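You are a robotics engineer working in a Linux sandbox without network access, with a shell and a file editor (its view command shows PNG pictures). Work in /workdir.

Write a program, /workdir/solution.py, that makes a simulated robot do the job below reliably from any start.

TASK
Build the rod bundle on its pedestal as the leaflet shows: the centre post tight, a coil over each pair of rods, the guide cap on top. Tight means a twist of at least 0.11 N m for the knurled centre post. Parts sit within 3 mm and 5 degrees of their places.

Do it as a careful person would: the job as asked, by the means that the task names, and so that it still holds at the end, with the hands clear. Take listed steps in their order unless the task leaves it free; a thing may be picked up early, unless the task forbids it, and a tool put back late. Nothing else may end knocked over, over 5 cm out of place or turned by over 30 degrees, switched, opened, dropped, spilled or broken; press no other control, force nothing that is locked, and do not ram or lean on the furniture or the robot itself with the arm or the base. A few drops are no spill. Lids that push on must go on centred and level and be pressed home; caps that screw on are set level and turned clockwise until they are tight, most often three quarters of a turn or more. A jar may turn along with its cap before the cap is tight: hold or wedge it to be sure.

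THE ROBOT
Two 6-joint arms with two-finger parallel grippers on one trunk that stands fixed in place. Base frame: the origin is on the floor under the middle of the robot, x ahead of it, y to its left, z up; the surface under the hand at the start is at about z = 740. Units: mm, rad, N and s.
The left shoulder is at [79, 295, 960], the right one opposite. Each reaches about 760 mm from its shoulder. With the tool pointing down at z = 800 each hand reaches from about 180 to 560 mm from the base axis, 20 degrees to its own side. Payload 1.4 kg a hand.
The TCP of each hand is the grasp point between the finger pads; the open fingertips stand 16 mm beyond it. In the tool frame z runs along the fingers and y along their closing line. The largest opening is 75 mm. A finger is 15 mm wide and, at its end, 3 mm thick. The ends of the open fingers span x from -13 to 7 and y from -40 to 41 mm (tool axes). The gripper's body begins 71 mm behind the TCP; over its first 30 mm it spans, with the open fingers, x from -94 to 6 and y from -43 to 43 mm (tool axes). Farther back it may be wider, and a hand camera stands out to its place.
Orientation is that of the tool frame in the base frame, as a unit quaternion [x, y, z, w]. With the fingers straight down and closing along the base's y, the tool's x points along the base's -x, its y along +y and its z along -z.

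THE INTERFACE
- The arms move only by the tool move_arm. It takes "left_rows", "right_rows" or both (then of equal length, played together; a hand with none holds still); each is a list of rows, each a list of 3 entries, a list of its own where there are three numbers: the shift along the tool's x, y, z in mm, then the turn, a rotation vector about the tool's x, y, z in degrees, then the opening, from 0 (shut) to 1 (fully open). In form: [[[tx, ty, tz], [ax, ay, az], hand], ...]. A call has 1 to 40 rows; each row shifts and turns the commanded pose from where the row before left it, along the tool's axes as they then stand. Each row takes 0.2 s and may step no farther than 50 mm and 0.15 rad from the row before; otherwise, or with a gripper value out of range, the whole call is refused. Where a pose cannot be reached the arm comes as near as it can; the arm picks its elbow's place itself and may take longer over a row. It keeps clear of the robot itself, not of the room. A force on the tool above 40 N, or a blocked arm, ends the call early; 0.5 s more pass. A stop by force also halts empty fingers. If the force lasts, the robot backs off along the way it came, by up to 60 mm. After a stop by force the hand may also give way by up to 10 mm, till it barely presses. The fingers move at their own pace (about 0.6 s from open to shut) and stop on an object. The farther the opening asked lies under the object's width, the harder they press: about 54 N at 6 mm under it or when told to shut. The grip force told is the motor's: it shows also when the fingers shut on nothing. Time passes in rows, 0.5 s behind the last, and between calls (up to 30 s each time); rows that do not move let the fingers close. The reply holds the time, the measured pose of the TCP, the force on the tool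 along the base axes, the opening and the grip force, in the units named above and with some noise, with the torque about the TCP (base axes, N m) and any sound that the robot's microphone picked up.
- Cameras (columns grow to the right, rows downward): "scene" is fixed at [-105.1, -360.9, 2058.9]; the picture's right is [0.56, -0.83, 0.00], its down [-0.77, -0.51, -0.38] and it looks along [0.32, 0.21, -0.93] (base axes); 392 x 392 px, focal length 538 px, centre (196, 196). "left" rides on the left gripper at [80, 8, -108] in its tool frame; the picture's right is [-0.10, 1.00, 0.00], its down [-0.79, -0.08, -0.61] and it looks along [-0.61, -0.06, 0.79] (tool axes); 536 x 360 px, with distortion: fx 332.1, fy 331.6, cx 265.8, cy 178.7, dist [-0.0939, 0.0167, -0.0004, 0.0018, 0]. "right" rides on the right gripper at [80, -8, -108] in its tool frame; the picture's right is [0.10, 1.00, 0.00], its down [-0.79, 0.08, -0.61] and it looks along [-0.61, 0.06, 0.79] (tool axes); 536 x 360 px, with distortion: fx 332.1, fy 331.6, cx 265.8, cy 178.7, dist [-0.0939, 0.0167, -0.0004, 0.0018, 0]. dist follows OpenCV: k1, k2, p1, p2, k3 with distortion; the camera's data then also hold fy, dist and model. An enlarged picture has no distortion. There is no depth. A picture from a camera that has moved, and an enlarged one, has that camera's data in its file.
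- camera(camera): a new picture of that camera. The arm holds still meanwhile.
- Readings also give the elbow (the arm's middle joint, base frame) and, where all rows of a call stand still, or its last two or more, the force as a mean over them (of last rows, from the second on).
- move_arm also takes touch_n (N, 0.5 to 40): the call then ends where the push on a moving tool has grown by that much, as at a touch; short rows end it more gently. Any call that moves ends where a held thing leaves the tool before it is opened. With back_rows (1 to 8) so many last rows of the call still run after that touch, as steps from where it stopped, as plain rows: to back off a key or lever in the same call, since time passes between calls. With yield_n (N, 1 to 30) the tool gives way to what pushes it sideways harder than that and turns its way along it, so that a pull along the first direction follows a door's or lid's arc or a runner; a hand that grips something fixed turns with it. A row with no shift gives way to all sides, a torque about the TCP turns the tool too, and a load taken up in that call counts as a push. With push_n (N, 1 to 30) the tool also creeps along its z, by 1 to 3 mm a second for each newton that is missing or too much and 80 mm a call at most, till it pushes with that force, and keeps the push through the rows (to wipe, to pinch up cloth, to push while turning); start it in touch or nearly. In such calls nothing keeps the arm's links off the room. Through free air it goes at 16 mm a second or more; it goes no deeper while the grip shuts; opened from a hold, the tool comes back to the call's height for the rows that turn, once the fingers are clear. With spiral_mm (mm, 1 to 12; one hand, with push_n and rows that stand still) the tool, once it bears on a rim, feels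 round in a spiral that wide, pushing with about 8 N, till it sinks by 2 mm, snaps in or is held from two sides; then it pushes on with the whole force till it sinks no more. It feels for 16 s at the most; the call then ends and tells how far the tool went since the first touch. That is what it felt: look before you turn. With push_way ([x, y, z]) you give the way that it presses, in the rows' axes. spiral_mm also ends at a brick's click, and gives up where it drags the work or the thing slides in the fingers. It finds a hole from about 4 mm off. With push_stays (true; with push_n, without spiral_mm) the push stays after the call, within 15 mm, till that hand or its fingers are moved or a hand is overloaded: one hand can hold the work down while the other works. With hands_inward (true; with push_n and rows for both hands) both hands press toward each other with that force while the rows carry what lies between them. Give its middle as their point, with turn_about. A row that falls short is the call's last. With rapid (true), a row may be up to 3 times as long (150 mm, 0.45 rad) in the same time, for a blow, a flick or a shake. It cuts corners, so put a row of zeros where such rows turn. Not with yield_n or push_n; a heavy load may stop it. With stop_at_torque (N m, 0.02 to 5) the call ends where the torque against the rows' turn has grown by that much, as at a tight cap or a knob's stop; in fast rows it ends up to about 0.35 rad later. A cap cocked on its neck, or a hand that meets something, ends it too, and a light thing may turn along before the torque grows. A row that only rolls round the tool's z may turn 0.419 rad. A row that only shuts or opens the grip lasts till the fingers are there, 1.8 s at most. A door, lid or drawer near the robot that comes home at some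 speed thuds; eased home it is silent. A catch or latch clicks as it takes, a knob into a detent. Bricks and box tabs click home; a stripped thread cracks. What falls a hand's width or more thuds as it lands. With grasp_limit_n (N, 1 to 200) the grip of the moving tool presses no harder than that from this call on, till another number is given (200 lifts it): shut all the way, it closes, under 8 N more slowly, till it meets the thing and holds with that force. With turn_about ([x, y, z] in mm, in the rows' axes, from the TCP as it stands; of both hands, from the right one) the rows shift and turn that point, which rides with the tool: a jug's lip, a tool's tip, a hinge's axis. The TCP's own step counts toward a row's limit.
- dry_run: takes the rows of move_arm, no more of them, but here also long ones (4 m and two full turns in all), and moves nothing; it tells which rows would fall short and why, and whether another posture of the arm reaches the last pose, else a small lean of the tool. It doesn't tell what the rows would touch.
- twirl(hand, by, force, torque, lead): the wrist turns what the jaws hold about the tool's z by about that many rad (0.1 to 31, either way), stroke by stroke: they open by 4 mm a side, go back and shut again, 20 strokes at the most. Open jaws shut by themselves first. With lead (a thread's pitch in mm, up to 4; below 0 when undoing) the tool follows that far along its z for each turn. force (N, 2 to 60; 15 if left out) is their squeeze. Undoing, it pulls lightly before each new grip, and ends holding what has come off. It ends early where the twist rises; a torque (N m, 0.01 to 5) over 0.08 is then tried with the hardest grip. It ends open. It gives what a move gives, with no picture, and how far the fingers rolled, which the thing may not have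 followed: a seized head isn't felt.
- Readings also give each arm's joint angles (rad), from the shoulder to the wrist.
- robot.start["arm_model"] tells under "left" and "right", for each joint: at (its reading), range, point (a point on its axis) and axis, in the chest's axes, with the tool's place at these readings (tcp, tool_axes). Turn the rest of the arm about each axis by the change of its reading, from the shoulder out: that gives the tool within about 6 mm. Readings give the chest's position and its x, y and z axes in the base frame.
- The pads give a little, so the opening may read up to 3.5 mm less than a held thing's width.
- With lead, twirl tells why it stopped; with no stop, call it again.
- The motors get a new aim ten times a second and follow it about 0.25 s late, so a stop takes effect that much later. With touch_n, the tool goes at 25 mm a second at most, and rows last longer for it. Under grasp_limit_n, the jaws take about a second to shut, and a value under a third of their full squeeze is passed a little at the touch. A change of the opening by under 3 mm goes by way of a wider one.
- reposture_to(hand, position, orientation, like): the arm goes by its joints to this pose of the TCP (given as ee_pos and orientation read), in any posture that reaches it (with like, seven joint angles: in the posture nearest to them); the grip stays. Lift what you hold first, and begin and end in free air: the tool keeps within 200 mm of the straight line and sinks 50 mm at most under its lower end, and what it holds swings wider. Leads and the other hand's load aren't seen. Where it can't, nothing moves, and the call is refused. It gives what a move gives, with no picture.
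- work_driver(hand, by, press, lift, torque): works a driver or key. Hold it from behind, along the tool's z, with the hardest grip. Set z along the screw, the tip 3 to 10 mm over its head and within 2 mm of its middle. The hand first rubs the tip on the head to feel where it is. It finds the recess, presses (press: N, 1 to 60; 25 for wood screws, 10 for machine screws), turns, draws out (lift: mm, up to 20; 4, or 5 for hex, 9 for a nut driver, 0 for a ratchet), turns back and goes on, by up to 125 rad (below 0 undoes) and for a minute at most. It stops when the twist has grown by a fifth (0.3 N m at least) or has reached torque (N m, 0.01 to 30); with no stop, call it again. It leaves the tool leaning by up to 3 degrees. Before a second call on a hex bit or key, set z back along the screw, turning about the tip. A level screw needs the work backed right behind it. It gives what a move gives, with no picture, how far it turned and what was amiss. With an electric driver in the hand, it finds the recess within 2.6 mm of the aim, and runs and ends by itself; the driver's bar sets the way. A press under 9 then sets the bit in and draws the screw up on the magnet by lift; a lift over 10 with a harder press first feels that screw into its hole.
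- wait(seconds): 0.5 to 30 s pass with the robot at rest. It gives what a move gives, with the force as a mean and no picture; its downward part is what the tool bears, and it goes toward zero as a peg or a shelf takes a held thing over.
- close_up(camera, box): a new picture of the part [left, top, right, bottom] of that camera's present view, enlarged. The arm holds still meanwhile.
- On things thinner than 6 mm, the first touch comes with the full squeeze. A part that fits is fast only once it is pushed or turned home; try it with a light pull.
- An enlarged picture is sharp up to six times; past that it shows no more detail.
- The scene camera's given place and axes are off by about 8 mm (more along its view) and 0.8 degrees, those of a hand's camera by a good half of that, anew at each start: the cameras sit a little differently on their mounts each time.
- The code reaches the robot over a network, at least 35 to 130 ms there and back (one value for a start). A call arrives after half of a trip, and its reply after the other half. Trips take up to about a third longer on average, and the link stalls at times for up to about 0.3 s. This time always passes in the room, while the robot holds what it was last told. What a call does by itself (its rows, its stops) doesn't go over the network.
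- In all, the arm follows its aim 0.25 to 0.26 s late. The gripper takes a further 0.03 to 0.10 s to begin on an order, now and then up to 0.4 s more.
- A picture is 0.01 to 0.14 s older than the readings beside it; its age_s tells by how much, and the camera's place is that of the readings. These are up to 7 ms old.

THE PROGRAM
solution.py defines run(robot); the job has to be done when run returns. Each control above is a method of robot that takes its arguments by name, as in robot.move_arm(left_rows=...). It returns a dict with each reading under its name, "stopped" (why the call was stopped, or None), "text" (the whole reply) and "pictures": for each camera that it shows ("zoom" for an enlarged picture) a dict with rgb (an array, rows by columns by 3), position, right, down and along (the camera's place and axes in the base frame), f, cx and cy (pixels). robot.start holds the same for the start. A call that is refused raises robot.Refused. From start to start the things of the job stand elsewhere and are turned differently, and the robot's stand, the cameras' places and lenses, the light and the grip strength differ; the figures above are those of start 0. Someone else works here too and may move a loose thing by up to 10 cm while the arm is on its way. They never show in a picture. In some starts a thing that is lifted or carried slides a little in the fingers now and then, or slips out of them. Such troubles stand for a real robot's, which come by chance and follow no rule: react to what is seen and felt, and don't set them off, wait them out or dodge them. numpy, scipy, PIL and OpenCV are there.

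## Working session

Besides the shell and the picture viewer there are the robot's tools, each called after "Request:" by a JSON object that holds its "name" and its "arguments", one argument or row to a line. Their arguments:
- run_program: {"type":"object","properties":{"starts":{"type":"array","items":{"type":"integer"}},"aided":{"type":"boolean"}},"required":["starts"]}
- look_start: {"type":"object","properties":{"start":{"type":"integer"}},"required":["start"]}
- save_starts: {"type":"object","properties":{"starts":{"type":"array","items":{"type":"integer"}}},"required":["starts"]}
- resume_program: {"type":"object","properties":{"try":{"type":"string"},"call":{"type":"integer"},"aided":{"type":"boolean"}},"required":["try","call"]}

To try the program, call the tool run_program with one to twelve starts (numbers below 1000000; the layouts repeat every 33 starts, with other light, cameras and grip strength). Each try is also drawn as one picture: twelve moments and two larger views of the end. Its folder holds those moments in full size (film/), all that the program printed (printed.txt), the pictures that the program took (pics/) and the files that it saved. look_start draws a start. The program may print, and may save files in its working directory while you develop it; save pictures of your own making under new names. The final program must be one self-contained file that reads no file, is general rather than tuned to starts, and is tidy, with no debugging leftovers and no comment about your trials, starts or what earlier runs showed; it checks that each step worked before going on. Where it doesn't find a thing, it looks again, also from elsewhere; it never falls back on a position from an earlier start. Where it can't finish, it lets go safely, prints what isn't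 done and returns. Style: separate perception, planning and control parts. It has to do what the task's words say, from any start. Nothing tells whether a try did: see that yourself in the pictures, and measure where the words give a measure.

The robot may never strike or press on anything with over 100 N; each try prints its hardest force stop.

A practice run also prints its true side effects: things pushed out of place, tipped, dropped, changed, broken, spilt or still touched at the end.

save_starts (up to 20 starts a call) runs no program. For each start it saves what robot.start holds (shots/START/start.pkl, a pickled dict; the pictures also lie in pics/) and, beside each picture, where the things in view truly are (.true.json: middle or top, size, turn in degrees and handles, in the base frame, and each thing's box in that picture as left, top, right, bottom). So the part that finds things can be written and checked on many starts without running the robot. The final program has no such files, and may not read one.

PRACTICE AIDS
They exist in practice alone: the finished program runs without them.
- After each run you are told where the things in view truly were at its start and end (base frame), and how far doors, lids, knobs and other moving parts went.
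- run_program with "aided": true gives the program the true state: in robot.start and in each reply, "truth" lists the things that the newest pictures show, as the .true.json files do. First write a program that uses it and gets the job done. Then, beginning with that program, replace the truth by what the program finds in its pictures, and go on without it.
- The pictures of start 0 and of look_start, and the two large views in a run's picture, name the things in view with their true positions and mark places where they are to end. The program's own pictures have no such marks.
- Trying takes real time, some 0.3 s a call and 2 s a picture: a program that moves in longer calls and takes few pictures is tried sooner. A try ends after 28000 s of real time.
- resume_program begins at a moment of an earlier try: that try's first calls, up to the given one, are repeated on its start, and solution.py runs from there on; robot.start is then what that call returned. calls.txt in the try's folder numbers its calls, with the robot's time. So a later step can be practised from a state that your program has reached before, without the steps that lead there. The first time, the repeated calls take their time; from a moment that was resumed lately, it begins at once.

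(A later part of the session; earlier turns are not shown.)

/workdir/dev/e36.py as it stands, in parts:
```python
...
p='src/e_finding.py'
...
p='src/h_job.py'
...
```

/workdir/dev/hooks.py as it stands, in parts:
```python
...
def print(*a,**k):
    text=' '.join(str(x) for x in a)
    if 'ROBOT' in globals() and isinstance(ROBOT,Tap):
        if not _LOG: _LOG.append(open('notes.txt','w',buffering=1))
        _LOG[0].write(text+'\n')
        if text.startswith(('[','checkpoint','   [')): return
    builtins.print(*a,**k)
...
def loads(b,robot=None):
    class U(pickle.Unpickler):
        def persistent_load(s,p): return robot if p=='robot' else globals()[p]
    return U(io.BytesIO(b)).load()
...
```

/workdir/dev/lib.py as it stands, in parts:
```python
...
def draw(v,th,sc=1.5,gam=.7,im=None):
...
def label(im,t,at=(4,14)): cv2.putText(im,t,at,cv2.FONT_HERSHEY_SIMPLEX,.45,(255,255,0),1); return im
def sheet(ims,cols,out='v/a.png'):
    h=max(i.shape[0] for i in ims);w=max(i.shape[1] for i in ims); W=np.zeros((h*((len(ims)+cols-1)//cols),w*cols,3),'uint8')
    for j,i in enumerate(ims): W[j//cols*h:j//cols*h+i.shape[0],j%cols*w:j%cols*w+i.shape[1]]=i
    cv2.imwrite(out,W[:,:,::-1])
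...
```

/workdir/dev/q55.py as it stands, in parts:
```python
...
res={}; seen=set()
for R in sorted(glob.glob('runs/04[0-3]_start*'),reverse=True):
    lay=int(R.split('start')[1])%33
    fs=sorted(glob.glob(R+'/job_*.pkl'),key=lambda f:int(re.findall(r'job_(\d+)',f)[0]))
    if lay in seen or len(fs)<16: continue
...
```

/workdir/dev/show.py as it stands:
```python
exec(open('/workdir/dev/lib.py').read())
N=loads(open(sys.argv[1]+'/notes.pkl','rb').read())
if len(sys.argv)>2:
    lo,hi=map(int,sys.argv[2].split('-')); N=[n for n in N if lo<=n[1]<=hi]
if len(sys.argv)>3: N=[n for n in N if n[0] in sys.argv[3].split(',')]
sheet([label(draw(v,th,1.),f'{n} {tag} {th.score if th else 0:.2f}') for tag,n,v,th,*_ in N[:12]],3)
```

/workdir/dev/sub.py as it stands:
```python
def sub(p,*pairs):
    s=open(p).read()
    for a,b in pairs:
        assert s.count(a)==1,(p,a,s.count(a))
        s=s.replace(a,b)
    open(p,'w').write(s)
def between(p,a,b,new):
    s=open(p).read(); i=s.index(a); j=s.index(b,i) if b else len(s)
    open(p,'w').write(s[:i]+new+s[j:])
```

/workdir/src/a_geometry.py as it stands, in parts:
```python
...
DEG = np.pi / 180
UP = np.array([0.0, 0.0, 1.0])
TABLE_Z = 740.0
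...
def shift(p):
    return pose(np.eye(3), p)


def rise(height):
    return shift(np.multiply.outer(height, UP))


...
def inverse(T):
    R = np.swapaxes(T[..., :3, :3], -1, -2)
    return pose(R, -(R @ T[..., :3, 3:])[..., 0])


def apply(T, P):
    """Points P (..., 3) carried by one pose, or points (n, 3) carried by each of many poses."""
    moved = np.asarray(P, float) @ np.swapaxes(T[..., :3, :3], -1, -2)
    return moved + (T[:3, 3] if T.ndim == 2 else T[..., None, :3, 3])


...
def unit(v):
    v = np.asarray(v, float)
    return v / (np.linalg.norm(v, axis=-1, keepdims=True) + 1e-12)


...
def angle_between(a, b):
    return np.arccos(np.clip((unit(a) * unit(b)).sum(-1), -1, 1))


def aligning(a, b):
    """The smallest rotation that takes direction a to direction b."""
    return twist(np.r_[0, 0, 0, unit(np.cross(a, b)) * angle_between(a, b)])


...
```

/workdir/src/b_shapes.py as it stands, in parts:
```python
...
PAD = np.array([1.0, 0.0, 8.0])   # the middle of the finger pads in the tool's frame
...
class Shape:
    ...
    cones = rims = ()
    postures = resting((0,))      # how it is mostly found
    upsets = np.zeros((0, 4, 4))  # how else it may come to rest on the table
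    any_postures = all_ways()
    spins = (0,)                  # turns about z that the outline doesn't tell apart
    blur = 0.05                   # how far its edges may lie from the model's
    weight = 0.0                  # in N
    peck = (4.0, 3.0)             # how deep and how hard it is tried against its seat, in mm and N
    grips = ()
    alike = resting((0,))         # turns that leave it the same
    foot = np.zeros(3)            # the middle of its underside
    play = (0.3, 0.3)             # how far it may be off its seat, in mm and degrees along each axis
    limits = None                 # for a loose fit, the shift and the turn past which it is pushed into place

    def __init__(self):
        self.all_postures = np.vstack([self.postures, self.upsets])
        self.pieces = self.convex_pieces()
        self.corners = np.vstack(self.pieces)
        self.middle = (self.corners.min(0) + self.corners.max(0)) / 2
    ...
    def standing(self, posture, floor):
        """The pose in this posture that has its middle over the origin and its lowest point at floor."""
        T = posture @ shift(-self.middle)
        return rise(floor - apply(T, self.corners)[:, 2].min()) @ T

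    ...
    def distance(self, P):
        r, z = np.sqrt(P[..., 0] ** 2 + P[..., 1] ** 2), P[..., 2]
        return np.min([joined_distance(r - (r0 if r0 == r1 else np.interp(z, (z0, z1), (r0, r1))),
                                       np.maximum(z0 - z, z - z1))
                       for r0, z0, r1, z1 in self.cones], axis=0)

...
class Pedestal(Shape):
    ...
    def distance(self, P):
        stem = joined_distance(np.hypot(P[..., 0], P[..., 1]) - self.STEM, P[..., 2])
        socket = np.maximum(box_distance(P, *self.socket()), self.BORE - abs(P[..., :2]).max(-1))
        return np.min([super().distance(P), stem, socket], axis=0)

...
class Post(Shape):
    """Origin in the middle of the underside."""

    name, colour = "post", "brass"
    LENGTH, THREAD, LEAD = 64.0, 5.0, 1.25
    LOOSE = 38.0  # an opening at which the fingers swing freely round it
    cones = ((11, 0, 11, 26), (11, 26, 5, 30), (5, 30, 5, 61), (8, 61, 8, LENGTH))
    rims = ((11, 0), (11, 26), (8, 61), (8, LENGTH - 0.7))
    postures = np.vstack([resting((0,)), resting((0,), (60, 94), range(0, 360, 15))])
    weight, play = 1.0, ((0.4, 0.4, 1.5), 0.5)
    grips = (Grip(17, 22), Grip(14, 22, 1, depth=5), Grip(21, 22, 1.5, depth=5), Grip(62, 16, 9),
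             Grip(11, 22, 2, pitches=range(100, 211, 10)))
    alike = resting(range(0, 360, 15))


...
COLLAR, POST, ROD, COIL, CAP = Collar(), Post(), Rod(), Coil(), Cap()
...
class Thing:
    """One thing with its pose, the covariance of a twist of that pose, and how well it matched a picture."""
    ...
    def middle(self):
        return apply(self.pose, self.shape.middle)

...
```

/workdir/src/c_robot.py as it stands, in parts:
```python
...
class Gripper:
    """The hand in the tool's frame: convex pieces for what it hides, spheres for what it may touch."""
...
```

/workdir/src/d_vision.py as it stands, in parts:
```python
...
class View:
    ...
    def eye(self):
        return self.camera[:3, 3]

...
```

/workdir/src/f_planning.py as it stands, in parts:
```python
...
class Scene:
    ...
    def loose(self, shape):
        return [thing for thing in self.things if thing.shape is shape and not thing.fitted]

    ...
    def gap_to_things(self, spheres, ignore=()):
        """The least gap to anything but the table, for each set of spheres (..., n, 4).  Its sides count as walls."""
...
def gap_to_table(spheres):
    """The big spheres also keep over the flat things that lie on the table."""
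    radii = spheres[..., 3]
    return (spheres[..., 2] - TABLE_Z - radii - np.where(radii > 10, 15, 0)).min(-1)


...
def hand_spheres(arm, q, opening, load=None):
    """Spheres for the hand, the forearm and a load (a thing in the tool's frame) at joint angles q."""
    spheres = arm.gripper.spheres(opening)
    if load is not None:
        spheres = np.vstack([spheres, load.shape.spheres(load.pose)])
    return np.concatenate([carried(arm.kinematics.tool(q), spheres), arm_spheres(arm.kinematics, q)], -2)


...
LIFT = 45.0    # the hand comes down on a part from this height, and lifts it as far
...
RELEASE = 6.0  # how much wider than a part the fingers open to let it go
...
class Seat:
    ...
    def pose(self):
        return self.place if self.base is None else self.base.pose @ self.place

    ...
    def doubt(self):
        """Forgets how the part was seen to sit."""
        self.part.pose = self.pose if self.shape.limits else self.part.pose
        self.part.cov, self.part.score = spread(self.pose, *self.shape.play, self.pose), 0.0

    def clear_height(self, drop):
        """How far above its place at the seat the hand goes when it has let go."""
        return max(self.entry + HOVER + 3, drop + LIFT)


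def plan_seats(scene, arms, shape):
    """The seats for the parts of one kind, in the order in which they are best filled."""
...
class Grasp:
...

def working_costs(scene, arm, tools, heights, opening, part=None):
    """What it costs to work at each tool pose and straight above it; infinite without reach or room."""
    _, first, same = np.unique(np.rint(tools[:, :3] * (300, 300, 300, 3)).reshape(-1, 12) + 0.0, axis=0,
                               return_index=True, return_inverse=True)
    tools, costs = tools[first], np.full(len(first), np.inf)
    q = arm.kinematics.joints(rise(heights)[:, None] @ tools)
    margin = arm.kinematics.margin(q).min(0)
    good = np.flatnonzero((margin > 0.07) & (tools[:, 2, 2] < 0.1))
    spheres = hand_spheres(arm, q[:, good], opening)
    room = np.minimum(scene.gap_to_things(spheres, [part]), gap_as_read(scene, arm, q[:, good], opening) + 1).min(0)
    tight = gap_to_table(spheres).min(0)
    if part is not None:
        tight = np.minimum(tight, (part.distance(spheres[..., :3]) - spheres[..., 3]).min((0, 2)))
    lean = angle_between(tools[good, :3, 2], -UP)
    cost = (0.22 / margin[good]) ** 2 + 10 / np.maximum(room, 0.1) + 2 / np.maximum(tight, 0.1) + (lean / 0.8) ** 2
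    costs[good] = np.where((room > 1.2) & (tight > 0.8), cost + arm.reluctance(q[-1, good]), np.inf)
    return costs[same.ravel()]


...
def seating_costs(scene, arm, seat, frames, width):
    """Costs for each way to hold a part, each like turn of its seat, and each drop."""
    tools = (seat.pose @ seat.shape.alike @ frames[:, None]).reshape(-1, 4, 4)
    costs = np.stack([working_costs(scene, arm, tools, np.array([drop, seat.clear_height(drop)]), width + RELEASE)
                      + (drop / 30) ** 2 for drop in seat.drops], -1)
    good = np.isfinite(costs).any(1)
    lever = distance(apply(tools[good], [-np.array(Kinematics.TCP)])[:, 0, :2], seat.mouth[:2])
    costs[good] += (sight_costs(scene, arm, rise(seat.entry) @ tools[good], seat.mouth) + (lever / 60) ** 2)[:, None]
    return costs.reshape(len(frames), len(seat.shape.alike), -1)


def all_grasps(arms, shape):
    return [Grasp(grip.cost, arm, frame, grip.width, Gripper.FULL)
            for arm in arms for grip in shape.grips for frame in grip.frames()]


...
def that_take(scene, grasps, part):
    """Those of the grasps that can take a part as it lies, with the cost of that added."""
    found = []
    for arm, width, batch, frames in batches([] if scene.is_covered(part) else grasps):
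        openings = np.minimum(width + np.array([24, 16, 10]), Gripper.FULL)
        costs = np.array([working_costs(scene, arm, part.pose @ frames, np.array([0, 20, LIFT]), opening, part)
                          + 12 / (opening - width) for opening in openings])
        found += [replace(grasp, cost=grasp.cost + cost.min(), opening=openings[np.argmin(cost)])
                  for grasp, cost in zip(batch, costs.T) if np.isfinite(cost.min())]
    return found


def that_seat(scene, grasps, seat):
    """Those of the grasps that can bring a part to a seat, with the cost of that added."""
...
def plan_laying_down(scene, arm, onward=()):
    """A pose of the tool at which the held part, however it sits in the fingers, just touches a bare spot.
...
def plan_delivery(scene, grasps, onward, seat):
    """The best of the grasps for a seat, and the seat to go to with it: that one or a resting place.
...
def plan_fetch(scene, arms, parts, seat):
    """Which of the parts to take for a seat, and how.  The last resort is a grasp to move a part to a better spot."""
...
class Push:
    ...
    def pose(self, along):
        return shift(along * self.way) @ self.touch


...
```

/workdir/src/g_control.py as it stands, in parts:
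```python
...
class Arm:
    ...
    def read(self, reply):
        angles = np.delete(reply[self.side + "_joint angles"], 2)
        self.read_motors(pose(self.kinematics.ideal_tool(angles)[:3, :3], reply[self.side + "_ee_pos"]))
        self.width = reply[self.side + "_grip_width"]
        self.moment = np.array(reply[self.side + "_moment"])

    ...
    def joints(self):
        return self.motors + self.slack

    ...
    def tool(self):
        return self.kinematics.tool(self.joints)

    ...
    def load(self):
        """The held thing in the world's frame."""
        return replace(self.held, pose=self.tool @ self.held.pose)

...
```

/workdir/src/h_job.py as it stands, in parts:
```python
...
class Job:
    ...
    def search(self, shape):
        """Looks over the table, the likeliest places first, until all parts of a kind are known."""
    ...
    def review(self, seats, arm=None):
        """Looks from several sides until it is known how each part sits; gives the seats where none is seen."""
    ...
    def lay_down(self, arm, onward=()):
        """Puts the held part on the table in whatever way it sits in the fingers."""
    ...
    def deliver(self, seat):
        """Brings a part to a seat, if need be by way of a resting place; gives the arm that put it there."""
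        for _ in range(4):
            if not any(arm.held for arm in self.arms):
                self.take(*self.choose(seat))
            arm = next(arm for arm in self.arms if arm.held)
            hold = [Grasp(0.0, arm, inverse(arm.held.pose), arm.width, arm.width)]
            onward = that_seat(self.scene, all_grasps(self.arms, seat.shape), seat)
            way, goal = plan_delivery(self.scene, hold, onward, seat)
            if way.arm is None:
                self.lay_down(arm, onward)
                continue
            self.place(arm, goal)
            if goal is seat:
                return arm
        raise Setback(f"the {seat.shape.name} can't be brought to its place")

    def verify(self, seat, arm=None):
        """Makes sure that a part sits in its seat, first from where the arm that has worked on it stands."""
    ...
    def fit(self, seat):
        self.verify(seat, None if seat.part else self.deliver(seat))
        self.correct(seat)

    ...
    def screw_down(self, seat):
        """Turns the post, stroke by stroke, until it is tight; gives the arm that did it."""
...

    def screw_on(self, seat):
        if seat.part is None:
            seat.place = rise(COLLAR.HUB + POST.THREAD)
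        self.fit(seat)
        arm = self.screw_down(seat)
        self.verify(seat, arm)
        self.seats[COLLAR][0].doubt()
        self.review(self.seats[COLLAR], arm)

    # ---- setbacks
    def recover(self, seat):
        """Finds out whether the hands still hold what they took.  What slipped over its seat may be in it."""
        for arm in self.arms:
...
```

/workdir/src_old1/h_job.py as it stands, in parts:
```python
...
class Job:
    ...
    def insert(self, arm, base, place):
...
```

View /workdir/v/a.png

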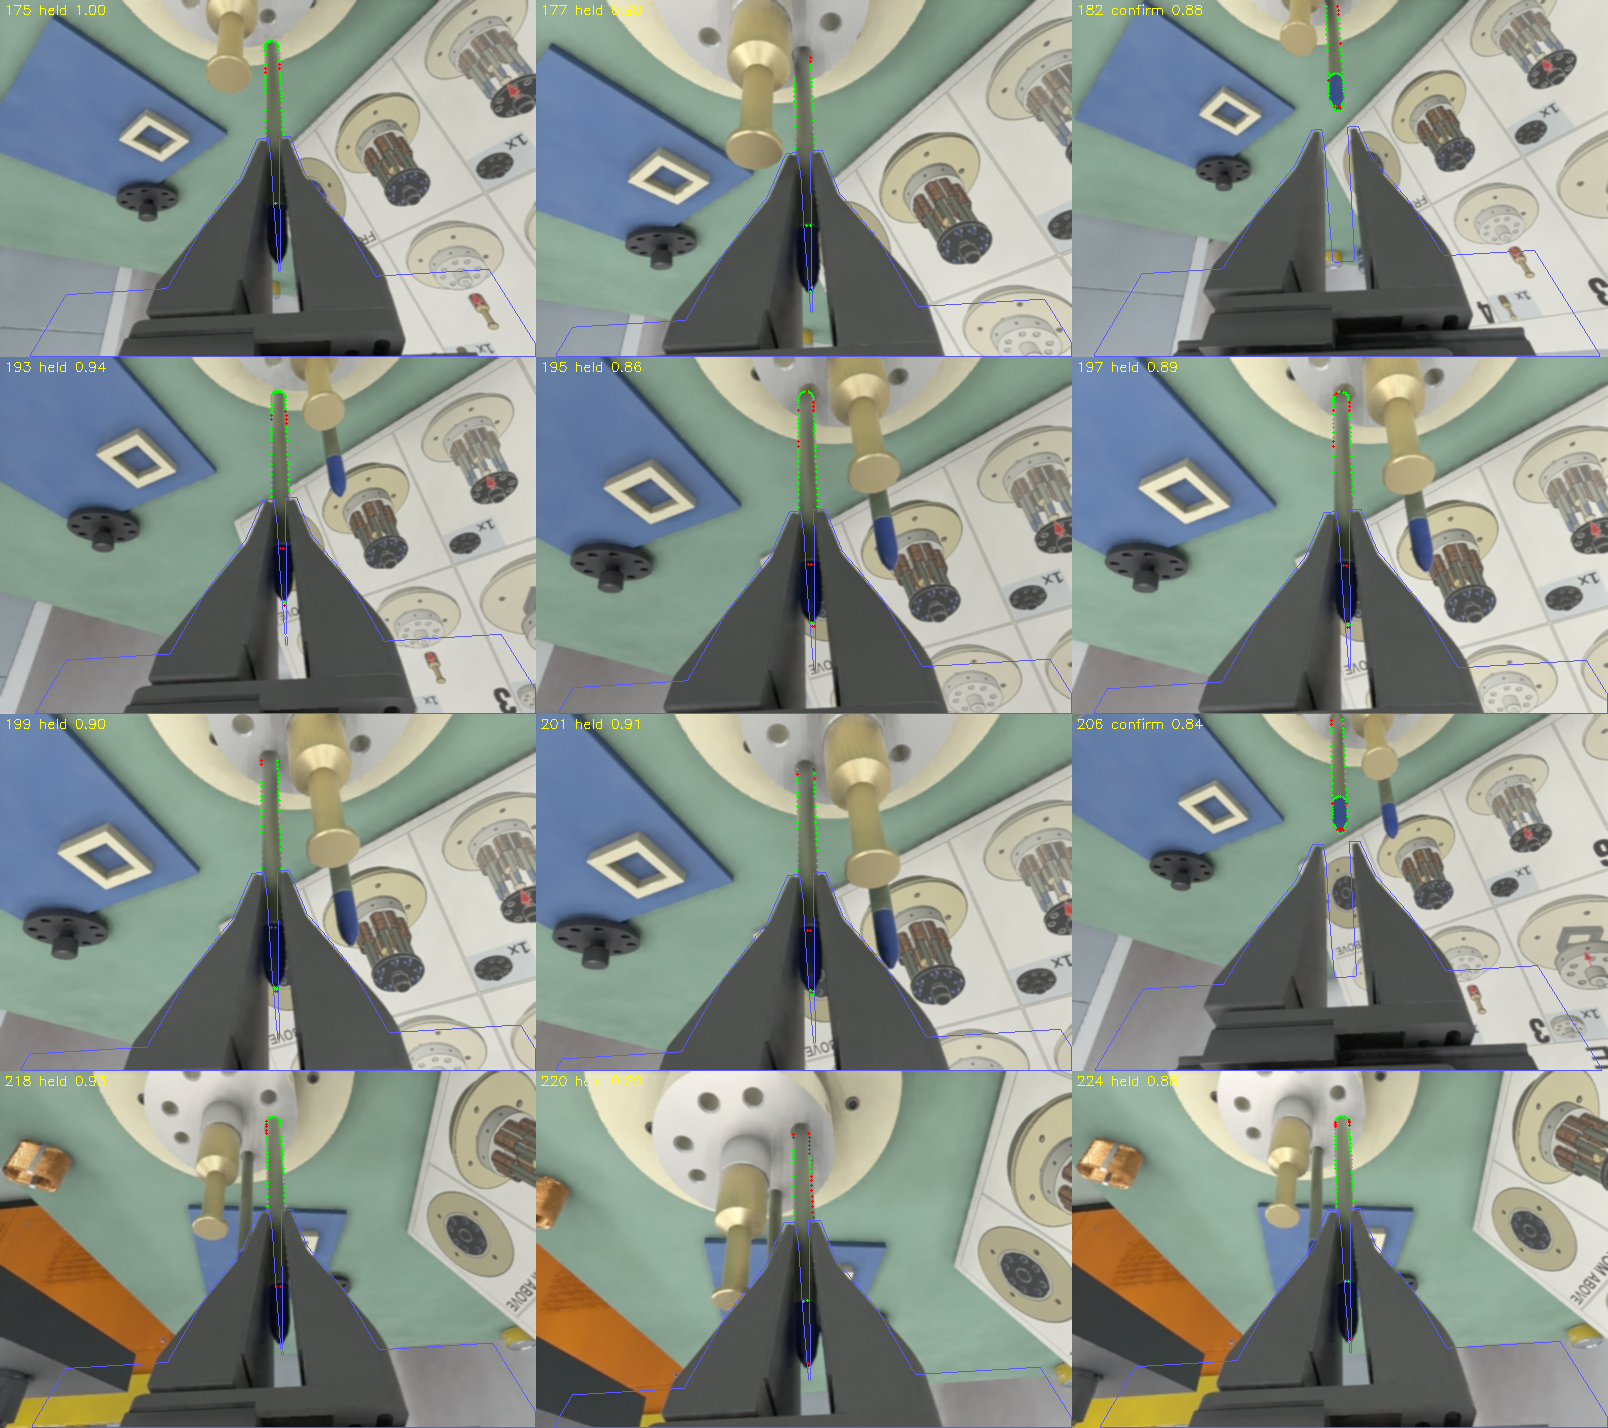

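```bash
cd /workdir && sed -n '223,420p' runs/052_start177/notes.txt | grep -v " see: \| tip: \|arrived" | grep -v "held:\|foot:" | cut -c1-125 | head -120
```

```text
checkpoint 259
[259 429s] grasp: left cost 8.9 w 7/31 pitch 20 h 76 rod [481.1 185.9 809.5] tilt 0.0 sc 0.00/0
[261 437s] above: rod [481.2 186.2 809.2] tilt 0.5 sc 0.87/53 [ 0.2 -0.3 -0.3 -0.5 -0.1 -0. ]
[265 442s] closed: 6.40 [ 1.1 -1.6  2.1  0.2 -0.3  0.1]
[267 444s] place: rod [419.8 -39.  785.6] 0 8.96
[270 454s] peck: [ 1.3  0.7 -5.3] [-5.1  3.8  0.3]
[272 455s] more: [ 1.6  0.3 -7.7] [ 1.8 -2.5  5. ]
[274 456s] sink: [2.  0.7 5.9] 0.00 [ 2.5 -2.9  6.4]
[278 459s] confirm: rod [418.9 -39.2 845.5] tilt 1.1 sc 0.89/32 [ 0.   0.5 -0.   0.2 -0.6  0. ] 0.22 True 1.00
checkpoint 278
[278 459s] grasp: left cost 6.7 w 7/31 pitch -10 h 100 rod [437.1 223.9 809.6] tilt 0.0 sc 0.00/0
[280 470s] above: rod [437.3 223.9 809.5] tilt 0.6 sc 0.83/49 [ 0.4  0.6 -0.   0.6 -0.2 -0. ]
[286 476s] closed: 7.00 [-1.2 -0.6 -0.1  0.4 -0.   0.1]
[288 478s] place: rod [440.6  17.3 786.1] 8 5.45
[291 485s] peck: [ 0.3  2.3 -9.3] [ 1.1 -1.8  0.6]
[293 486s] sink: [1.9 3.  7.8] 8.00 [ 0.8 -2.   1.2]
[297 490s] confirm: rod [440.1  17.4 846.1] tilt 0.4 sc 0.83/49 [ 0.   0.1 -0.  -0.4 -0.2  0. ] 0.22 True 0.62
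checkpoint 297
[297 490s] grasp: left cost 6.6 w 7/31 pitch 20 h 88 rod [437.1 261.9 809.6] tilt 0.0 sc 0.00/0
[299 499s] above: rod [434.7 261.3 809. ] tilt 1.3 sc 0.88/59 [-1.1 -0.5 -0.6  0.  -1.3  0. ]
[305 506s] closed: 6.80 [ 0.  -0.1 -0.7  0.  -0.2  0.2]
[307 508s] place: rod [401.6 -20.  785.6] 8 4.99
[310 516s] peck: [ 1.  -1.5  2. ] [-2.1  2.7  6. ]
[311 516s] miss: [ 3.  -1.4  0. ] 0.43 False False
[312 518s] peck: [ 0.6  0.2 -5.2] [ 2.3 -1.8  1.6]
[314 519s] sink: [ 0.6  0.4 11.5] 8.00 [ 1.5 -1.4  1.5]
[318 523s] confirm: rod [401.2 -20.  845.6] tilt 0.8 sc 0.93/28 [ 0.3  0.3 -0.  -0.1 -0.5  0. ] 0.22 True 1.00
checkpoint 318
[318 523s] grasp: left cost 7.6 w 7/31 pitch -10 h 100 rod [481.1 261.9 809.6] tilt 0.0 sc 0.00/0
[320 531s] above: rod [479.  261.2 809.8] tilt 0.4 sc 0.64/38 [-2.  -0.2  0.2  0.4 -0.1  0. ]
Setback: the rod isn't seen where it was
[322 537s] rack: rack [458.2 204.5 756.2] tilt 0.1 sc 0.99/88
[322 537s] grasp: left cost 7.6 w 7/31 pitch -10 h 100 rod [480.3 223.4 809.2] tilt 0.0 sc 0.00/0
[324 545s] above: rod [481.1 223.7 809.4] tilt 0.3 sc 0.78/46 [ 1.1  0.5  0.2  0.3 -0.2  0. ]
[328 550s] closed: 6.70 [-0.5 -0.7  1.2  0.2  0.1 -0.1]
[330 552s] place: rod [421.   17.7 786. ] 8 5.98
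[333 561s] peck: [ 0.5 -0.6 -1.3] [-2.8  2.3  5.7]
[334 561s] miss: [-2.1 -3.3  0. ] -0.13 True False
[335 563s] peck: [ 2.4  2.8 -4.3] [ 1.5 -1.9  2. ]
[337 565s] more: [  2.5   3.2 -13.1] [ 0.5 -0.5  1.4]
[339 566s] sink: [2.8 2.3 4.9] 8.00 [ 1.  -1.3  0.6]
[343 569s] confirm: rod [420.9  17.5 846. ] tilt 0.3 sc 0.80/41 [ 0.1 -0.  -0.  -0.2  0.1  0. ] 0.22 True 0.69
checkpoint 343
[343 569s] grasp: left cost 7.0 w 7/31 pitch 10 h 100 rod [480.4 261.4 809.2] tilt 0.0 sc 0.00/0
[345 578s] above: rod [479.6 261.4 808.9] tilt 0.6 sc 0.84/56 [-0.2 -0.1 -0.2 -0.1 -0.6  0. ]
[353 586s] closed: 6.60 [-0.6 -0.6  1.4 -0.  -0.1 -0.2]
[355 588s] place: rod [402.   -0.4 785.8] 8 5.56
[358 595s] place: rod [402.   -0.4 785.8] 0 8.45
[361 599s] peck: [ 1.3 -0.7 -3.7] [-1.5  1.6  1.9]
[362 599s] miss: [ 6.9 -3.7  0. ] 0.13 True False
[363 601s] peck: [ -4.8   1.5 -10.5] [-2.5  2.7 -3.2]
[365 603s] sink: [-3.6  1.2  2.2] 0.00 [ 6.5 -4.2  6.2]
[369 607s] confirm: rod [401.6  -0.8 845.8] tilt 0.7 sc 0.79/34 [ 0.1  0.3 -0.   0.1 -0.2  0. ] 0.22 True 1.00
checkpoint 369
[372 614s] roll: collar [430.1 -11.  805.3] tilt 0.5 sc 0.97/0
ROLL 1
[374 618s] confirm: rod [457.2 -20.5 845.8] tilt 1.1 sc 0.11/8 [-0.4 -0.2 -0.1 -1.3 -0.4 -0. ] 0.22 True 0.00
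[376 622s] confirm: rod [457.4 -20.9 845.8] tilt 0.8 sc 0.22/12 [-0.3 -0.3 -0.1 -1.1 -0.3 -0. ] 0.22 True 0.00
[378 626s] confirm: rod [457.4 -20.9 845.8] tilt 0.8 sc 0.11/6 [-0.4 -0.3 -0.1 -1.  -0.3 -0. ] 0.22 True 0.00
[380 632s] confirm: rod [458.  -20.9 846.2] tilt 0.6 sc 0.58/26 [-0.4 -0.3  0.3 -1.1  0.3 -0. ] 0.22 True 0.00
[383 643s] confirm: rod [456.9 -21.1 845.8] tilt 0.9 sc 0.14/9 [-0.5 -0.2 -0.1 -0.7 -0.6  0. ] 0.22 True 0.00
Setback: the rod isn't in its place
[386 651s] search: 
[390 660s] stray1: rod [ 471.7 -109.5  744.3] tilt 87.5 sc 0.93/97
[390 660s] stray2: rod [ 471.7 -109.5  744.3] tilt 87.5 sc 0.93/97
[390 660s] grasp: right cost 16.8 w 7/17 pitch -50 h 107 rod [ 471.7 -109.5  744.3] tilt 87.5 sc 0.93/95
[392 666s] above: rod [ 472.6 -110.9  742.4] tilt 89.3 sc 0.83/73 [-0.   0.7 -0.8 -0.8  1.8 -0. ]
[397 672s] closed: 6.50 [ 1.7  1.1  2.5 -0.1 -0.2  0.1]
[399 674s] place: rod [458.3 -21.2 785.9] 8 10.68
[403 687s] peck: [ 4.5 -1.2 -5. ] [0.2 1.4 1.6]
[404 687s] miss: [ 1. -2.  0.] 1.34 False True
[405 688s] place: rod [458.3 -21.2 785.9] 0 10.66
[408 692s] peck: [ 3.9  2.7 11.1] [-1.4 -1.7  5.7]
[409 692s] miss: [2.5 2.2 0. ] 0.41 False False
[410 693s] place: rod [458.3 -21.2 785.9] 0 10.67
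[413 696s] peck: [ 3.   6.6 23.8] [ 0.5 -1.8 13. ]
[414 696s] miss: [2.9 6.  0. ] 0.25 False False
[415 699s] peck: [ 3.5  4.4 24.8] [ 1.  -0.6 12.4]
[416 699s] miss: [2.2 5.1 0. ] -0.27 False False
[417 702s] peck: [ 1.8  2.3 24.7] [ 0.9 -1.1 12.8]
[418 702s] miss: [0.8 2.5 0. ] 0.06 False False
[419 704s] peck: [-0.5 -5.6 12.2] [2.5 0.8 9.3]
[420 704s] miss: [  5.2 -16.1   0. ] -2.41 False False
[421 706s] place: rod [458.3 -21.2 785.9] 0 11.60
```

```bash
cd /workdir && python dev/show.py runs/052_start177 226-280 held,confirm && python - <<'EOF'
exec(open('/workdir/dev/lib.py').read())
N=loads(open('runs/052_start177/notes.pkl','rb').read())
N=[n for n in N if n[0] in('held','confirm') and n[1] in (226,231,233,243,247,251,256,259,269)]
sheet([label(draw(v,None,1.),f'{n} {tag}') for tag,n,v,th,*_ in N[:9]],3)
n,job=loads(open('runs/052_start177/job_206.pkl','rb').read())
start,log=pickle.load(open('runs/052_start177/log.pkl','rb'))
a=job.arms[0]
for i in (218,220,226,243,251):
    r=log[i][2]; q=np.delete(r['left_joint angles'],2); T=a.kinematics.tool(q); S=hand_spheres(a,q,r['left_grip_width'])
    out=[]
    for t in job.scene.things:
        if t.fitted and t.shape in (ROD,POST):
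            d=t.distance(S[:,:3])-S[:,3]; j=np.argmin(d)
            out.append(f'{t.shape.name} {d[j]:.1f} top {apply(inverse(T),t.top).round(0)}')
    print(i+1,log[i][0],q,T[:3,2],out)
EOF
```

```text
219 move_arm [ 0.63  0.87  0.94  1.12  1.3  -0.93] [-0.   -0.33 -0.94] ['post 9.2 top [-12. -27.  -4.]', 'rod -1.4 top [-26.   1. -16.]', 'rod 6.8 top [-44. -17. -10.]']
221 move_arm [ 0.63  0.87  0.96  1.11  1.31 -0.93] [ 0.   -0.33 -0.94] ['post 8.7 top [-12. -26.  -4.]', 'rod -1.8 top [-25.   2. -17.]', 'rod 6.1 top [-44. -17. -10.]']
227 move_arm [ 0.64  0.91  0.88  1.17  1.32 -0.93] [-0.   -0.31 -0.95] ['post 9.9 top [-11. -28.  -5.]', 'rod -0.7 top [-24.   0. -18.]', 'rod 6.0 top [-42. -18. -11.]']
244 move_arm [ 0.64  0.88  0.93  1.13  1.33 -0.9 ] [ 0.02 -0.31 -0.95] ['post 9.8 top [-11. -27.  -4.]', 'rod -0.5 top [-25.   0. -17.]', 'rod 6.5 top [-42. -18. -11.]']
252 move_arm [ 0.63  0.9   0.91  1.14  1.32 -0.91] [-0.   -0.31 -0.95] ['post 9.0 top [-13. -28. -10.]', 'rod -0.9 top [-26.  -1. -23.]', 'rod 4.5 top [-44. -19. -17.]']
```

View /workdir/v/a.png

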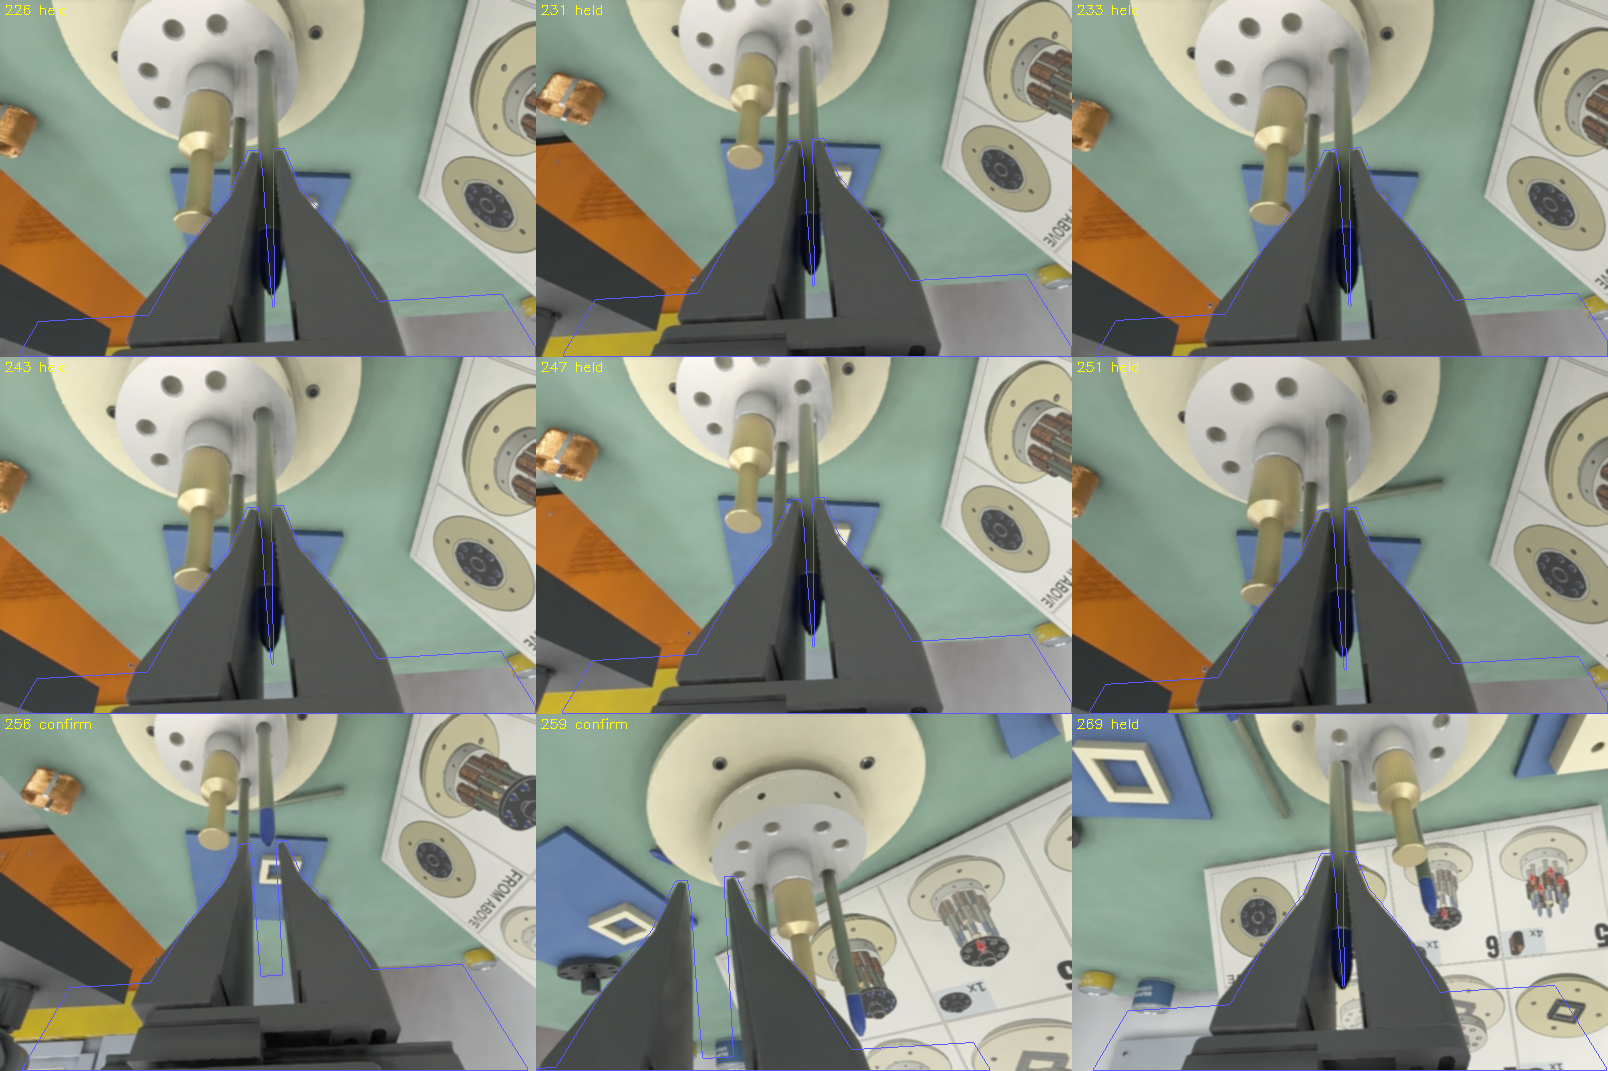

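```bash
cd /workdir && python - <<'EOF'
import sys; sys.path.insert(0,'/workdir/dev')
from sub import *
sub('/workdir/src/f_planning.py',
('''def working_costs(scene, arm, tools, heights, opening, part=None):
    """What it costs to work at each tool pose and straight above it; infinite without reach or room."""
''','''def working_costs(scene, arm, tools, heights, opening, part=None, pinch=False):
    """What it costs to work at each tool pose and straight above it; infinite without reach or room.

    With pinch, the fingers shut so far that nothing else may stand between them."""
'''),
('''    tight = gap_to_table(spheres).min(0)
    if part is not None:
''','''    tight = gap_to_table(spheres).min(0)
    if pinch:
        room = np.minimum(room, scene.gap_to_things(hand_spheres(arm, q[0, good], 0.0), [part]))
    if part is not None:
'''),
('''    costs = np.stack([working_costs(scene, arm, tools, np.array([drop, seat.clear_height(drop)]), width + RELEASE)
                      + (drop / 30) ** 2 for drop in seat.drops], -1)
''','''    costs = np.stack([working_costs(scene, arm, tools, np.array([drop, seat.clear_height(drop)]), width + RELEASE,
                                    pinch=seat.shape is ROD) + (drop / 30) ** 2 for drop in seat.drops], -1)
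'''),
('''        costs = np.array([working_costs(scene, arm, part.pose @ frames, np.array([0, 20, LIFT]), opening, part)
                          + 12 / (opening - width) for opening in openings])
''','''        costs = np.array([working_costs(scene, arm, part.pose @ frames, np.array([0, 20, LIFT]), opening, part,
                                        pinch=part.shape is ROD) + 12 / (opening - width) for opening in openings])
'''))
EOF
cat > dev/q57.py <<'EOF'
import glob,re
rows=[]
for f in sorted(glob.glob('runs/04[0-6]*/*.txt')+glob.glob('runs/052*/notes.txt')):
    if 'calls' in f: continue
    L=open(f).read().split('\n'); cur=None
    for l in L:
        m=re.search(r'grasp: (\w+) cost ([\d.]+) w \S+ pitch (-?\d+) h (\d+) (\w+) .* tilt ([\d.]+)',l)
        if m:
            cur=[f.split('/')[1],m[5],m[1],m[2],int(m[3]),m[4],m[6],0,''] ; rows.append(cur)
        elif cur and ' peck:' in l: cur[7]+=1
        elif cur and ' place:' in l: cur[8]+=' '+l.split(']')[-2].split()[-1]+'/'+l.split()[-1]
for r in sorted(rows,key=lambda r:r[4]):
    if r[1]=='post' and (r[4]>30 or r[4]<-10 or r[7]>3): print(*r)
import collections
c=collections.defaultdict(list)
for r in rows:
    if r[1]=='rod' and r[7]: c[r[4],r[5] if r[4]>-40 else 'x'].append(r[7])
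for k in sorted(c): print(k,len(c[k]),round(sum(c[k])/len(c[k]),1),max(c[k]))
EOF
python dev/q57.py | cut -c1-150
```

```text
043_start130 post right 2.9 10 17 0.2 4  830.9/1.58
043_start113 post right 3.8 20 17 0.3 4  831.1/1.49
043_start125 post right 8.5 40 45 0.3 0 
043_start125 post left 8.7 40 45 0.4 0 
043_start125 post left 9.0 40 45 1.5 0 
043_start125 post right 9.2 40 45 0.9 0 
043_start125 post right 11.7 50 17 83.4 0 
043_start99 post right 14.9 70 15 61.9 1  830.8/10.12
044_start99 post right 15.1 70 15 62.1 1  830.8/9.91
052_start165 post right 16.2 80 17 62.3 10  830.8/12.19 830.8/12.14
(-50, 'x') 3 29.3 86
(-10, '100') 5 1.6 3
(-10, '52') 2 1.5 2
(0, '100') 1 47.0 47
(0, '64') 1 1.0 1
(0, '88') 1 1.0 1
(10, '100') 42 1.7 6
(10, '76') 1 3.0 3
(10, '88') 2 1.0 1
(20, '100') 44 1.9 10
(20, '76') 10 1.8 7
(20, '88') 55 2.1 14
(30, '64') 4 1.2 2
(30, '76') 27 1.5 3
(30, '88') 2 1.0 1
(40, '64') 13 1.8 4
(40, '76') 2 1.0 1
(50, '52') 8 2.0 7
(50, '64') 1 1.0 1
(60, '52') 3 5.0 12
(80, '100') 1 2.0 2
```

```bash
cd /workdir && cat > dev/q58.py <<'EOF'
import sys,glob,pickle,re,time
SRC,out=sys.argv[1:3]
exec(open('/workdir/dev/lib.py').read().replace('/workdir/src/','/workdir/'+SRC+'/'))
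res={}; seen=set(); t0=time.time()
for R in ['runs/052_start177','runs/052_start165']+sorted(glob.glob('runs/04[0-3]_start*'),reverse=True):
    fs=sorted(glob.glob(R+'/job_*.pkl'),key=lambda f:int(re.findall(r'job_(\d+)',f)[0]))
    if len(fs)<12 or time.time()-t0>200: continue
    n,job=loads(open(fs[2],'rb').read()); key=tuple(np.round((job.pedestal.pose[:2,3]-(380,-60))/50))
    if key in seen: continue
    seen.add(key)
    for f in fs[2:10]:
        n,job=loads(open(f,'rb').read()); sc=job.scene; sc.berth=0
        for a in job.arms: a.gripper=Gripper(a.given_mount[:3,3]); a.shunned=[]
        if ROD not in job.seats: job.seats[ROD]=plan_seats(sc,job.arms,ROD)
        seats=[s for s in job.seats[ROD] if s.part is None]
        if not seats or not sc.loose(ROD): continue
        t=time.time(); g,p=plan_fetch(sc,job.arms,sc.loose(ROD),seats[0]); z=g.frame[:3,2]
        print(f[5:],key,round(g.cost,1),g.arm.side,round(apply(g.frame,PAD)[2]),round(np.arctan2(np.hypot(z[0],z[1]),-z[2])/DEG),f'{time.time()-t:.0f}s',flush=True)
EOF
export OMP_NUM_THREADS=1 OPENBLAS_NUM_THREADS=1; timeout 200 python dev/q58.py src_old14 x > /tmp/o.txt & timeout 200 python dev/q58.py src x > /tmp/n.txt; wait; paste <(cut -d' ' -f1,4- /tmp/o.txt) <(cut -d' ' -f4- /tmp/n.txt) | cut -c1-110
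```

```text
052_start177/job_158.pkl 6.4 left 76 20 9s	6.4 left 76 20 14s
052_start177/job_182.pkl 6.4 left 88 20 7s	6.5 left 88 20 10s
052_start177/job_206.pkl 9.9 left 76 20 4s	13.6 left 52 50 5s
052_start177/job_259.pkl 8.9 left 76 20 4s	10.8 right 64 50 6s
052_start177/job_278.pkl 6.7 left 100 10 4s	6.7 left 100 10 5s
052_start177/job_297.pkl 6.6 left 88 20 3s	6.7 left 100 10 4s
052_start177/job_318.pkl 7.6 left 100 10 2s	7.6 left 100 10 3s
052_start177/job_343.pkl 7.0 left 100 10 2s	7.0 left 100 10 2s
052_start165/job_174.pkl 4.0 right 88 20 8s	4.4 right 100 20 11s
052_start165/job_197.pkl 4.3 left 88 20 6s	4.5 left 88 20 8s
052_start165/job_217.pkl 6.5 right 100 20 5s	8.0 right 100 20 6s
052_start165/job_236.pkl 6.5 left 100 20 4s	7.6 left 100 20 4s
052_start165/job_254.pkl 4.6 left 100 20 4s	5.0 left 100 20 5s
052_start165/job_271.pkl 4.4 left 100 20 3s	4.8 left 100 20 4s
052_start165/job_292.pkl 5.3 left 100 20 2s	6.6 left 100 10 3s
052_start165/job_316.pkl 5.2 left 100 20 2s	7.4 left 100 20 3s
043_start130/job_162.pkl 8.2 right 76 40 5s	8.2 right 76 40 7s
043_start130/job_185.pkl 8.6 right 76 40 5s	8.8 right 76 40 6s
043_start130/job_206.pkl 8.2 left 64 40 3s	9.6 left 88 30 5s
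043_start130/job_238.pkl 8.7 left 64 40 4s	10.1 right 64 50 4s
043_start130/job_258.pkl 6.4 left 76 30 3s	8.3 left 88 30 3s
043_start130/job_275.pkl 6.3 left 76 30 2s	8.3 left 88 30 3s
043_start130/job_294.pkl 8.6 left 76 30 2s	10.5 right 64 50 3s
043_start130/job_315.pkl 10.7 left 100 20 1s	10.7 left 100 20 2s
043_start126/job_151.pkl 3.3 right 100 10 7s	3.6 right 100 10 10s
043_start126/job_171.pkl 3.4 right 100 10 6s	3.6 right 100 10 7s
043_start126/job_188.pkl 4.7 right 100 10 5s	6.1 right 100 10 6s
043_start126/job_205.pkl 5.1 right 88 0 4s	5.1 right 88 0 5s
043_start126/job_226.pkl 4.2 right 100 10 4s	4.5 right 88 20 5s
043_start126/job_251.pkl 4.4 right 88 20 3s	4.4 right 88 20 4s
043_start126/job_268.pkl 6.0 right 100 20 2s	6.1 right 100 20 3s
043_start126/job_292.pkl 8.1 right 88 20 1s	12.2 left 88 30 2s
043_start118/job_154.pkl 7.7 right 64 30 5s	8.4 right 64 30 7s
043_start118/job_174.pkl 10.2 right 76 30 5s	11.2 right 52 50 7s
043_start118/job_193.pkl 10.6 left 52 50 4s	10.7 left 52 50 5s
043_start118/job_212.pkl 10.2 left 52 50 3s	11.4 left 52 50 5s
043_start118/job_254.pkl 7.2 left 76 30 3s	9.3 left 64 40 4s
043_start118/job_275.pkl 7.1 left 76 30 3s	
043_start118/job_294.pkl 9.9 left 64 40 2s	
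043_start118/job_312.pkl 14.3 left 88 30 1s	
043_start114/job_150.pkl 4.4 left 88 20 8s	
043_start114/job_173.pkl 4.2 left 88 20 7s	
043_start114/job_192.pkl 5.9 left 100 20 4s	
043_start114/job_209.pkl 5.7 left 100 20 5s	
043_start114/job_231.pkl 4.3 left 100 10 4s	
043_start114/job_250.pkl 4.0 left 100 10 3s	
043_start114/job_267.pkl 4.8 left 100 10 3s	
043_start114/job_290.pkl 4.6 left 100 10 2s	
043_start112/job_145.pkl 4.9 right 76 20 8s	
```

```bash
cd /workdir && python - <<'EOF'
import sys; sys.path.insert(0,'/workdir/dev')
from sub import *
sub('/workdir/src/b_shapes.py',
('''    grips = ()
    alike''','''    grips = ()
    lean = np.inf                 # how far the hand may lean when it fits it
    alike'''),
('''    weight, play = 1.0, ((0.4, 0.4, 1.5), 0.5)
''','''    weight, play = 1.0, ((0.4, 0.4, 1.5), 0.5)
    lean = 55 * DEG  # past that, the camera is too low to tell how far off the stud is
'''))
sub('/workdir/src/f_planning.py',
('''    good = np.isfinite(costs).any(1)
    lever''','''    if seat.base:
        costs[angle_between(tools[:, :3, 2], -UP) > seat.shape.lean] = np.inf
    good = np.isfinite(costs).any(1)
    lever'''))
sub('/workdir/src/h_job.py',
('''        """Brings a part to a seat, if need be by way of a resting place; gives the arm that put it there."""
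        for _ in range(4):
''','''        """Brings a part to a seat, if need be by way of a resting place; gives the arm that put it there."""
        for arm in self.arms:
            if arm.held and arm.held.shape is not seat.shape:
                self.lay_down(arm)
        for _ in range(4):
'''),
('''    def screw_on(self, seat):
        if seat.part is None:
            seat.place = rise(COLLAR.HUB + POST.THREAD)
        self.fit(seat)
        arm = self.screw_down(seat)
        self.verify(seat, arm)
        self.seats[COLLAR][0].doubt()
        self.review(self.seats[COLLAR], arm)
''','''    def screw_on(self, seat):
        """Fits and tightens the post.  The collar sits loosely, so it is checked before and after."""
        socket = self.seats[COLLAR][0]
        if seat.part is None:
            self.fit(socket)
            seat.base, seat.place = socket.part, rise(COLLAR.HUB + POST.THREAD)
        self.fit(seat)
        arm = self.screw_down(seat)
        self.verify(seat, arm)
        socket.doubt()
        self.review([socket], arm)
'''))
EOF
cat > dev/q59.py <<'EOF'
exec(open('/workdir/dev/lib.py').read())
def d(g):
    if g.arm is None: return 'none'
    z=g.frame[:3,2]; return f'{g.arm.side} cost {g.cost:.1f} pitch {np.arctan2(np.hypot(z[0],z[1]),-z[2])/DEG*(1 if g.frame[2,0]<=0 else -1):.0f} h {apply(g.frame,PAD)[2]:.0f}'
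for f in sys.argv[1:]:
    n,job=loads(open(f,'rb').read()); sc=job.scene; sc.berth=0
    for a in job.arms: a.gripper=Gripper(a.given_mount[:3,3]); a.shunned=[]
    seat=plan_seats(sc,job.arms,POST)[0]; part=sc.loose(POST)[0]
    for k in range(4):
        t=time.time(); g,p=plan_fetch(sc,job.arms,[part],seat); print(f,'post',p.middle.round(0),round(p.tilt/DEG),d(g),round(time.time()-t),'s')
        if g.arm is None: break
        arm=g.arm; sc.things.remove(part); arm.held=Thing(POST,inverse(g.frame),np.eye(6)); arm.width=21.; arm.motors=arm.kinematics.joints(rise(LIFT)@part.pose@g.frame)
        onward=that_seat(sc,all_grasps(job.arms,POST),seat)
        way,goal=plan_delivery(sc,[Grasp(0.,arm,g.frame,21.,21.)],onward,seat)
        if way.arm is None:
            T=plan_laying_down(sc,arm,onward)@arm.held.pose; print('  laid at tilt',angle_between(T[:3,2],UP)/DEG,'hand z',(T@g.frame)[:3,2])
            ax=unit(T[:3,2]*(1,1,0)); P=POST.standing(aligning(UP,unit(ax-UP*0.05)),TABLE_Z); part=Thing(POST,shift(apply(T,POST.middle)*(1,1,0))@P)
        elif goal is seat: print('  seated',d(way)); break
        else: print('  relayed',goal.pose[:3,3]); part=Thing(POST,goal.pose)
        arm.held=None; sc.things.append(part)
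EOF
ls runs/043_start99/job_* | head -30 | tr '\n' ' '; python dev/q59.py runs/052_start165/job_76.pkl $(ls -v runs/043_start99/job_* | sed -n 2p)
```

```text
runs/043_start99/job_53.pkl runs/043_start99/job_75.pkl runs/052_start165/job_76.pkl post [ 409. -161.  767.] 60 left cost 11.8 pitch -30 h 24 2 s
  seated left cost 6.1 pitch -30 h 24
runs/043_start99/job_75.pkl post [ 408. -162.  767.] 60 left cost 12.1 pitch -30 h 24 2 s
  seated left cost 6.1 pitch -30 h 24
```

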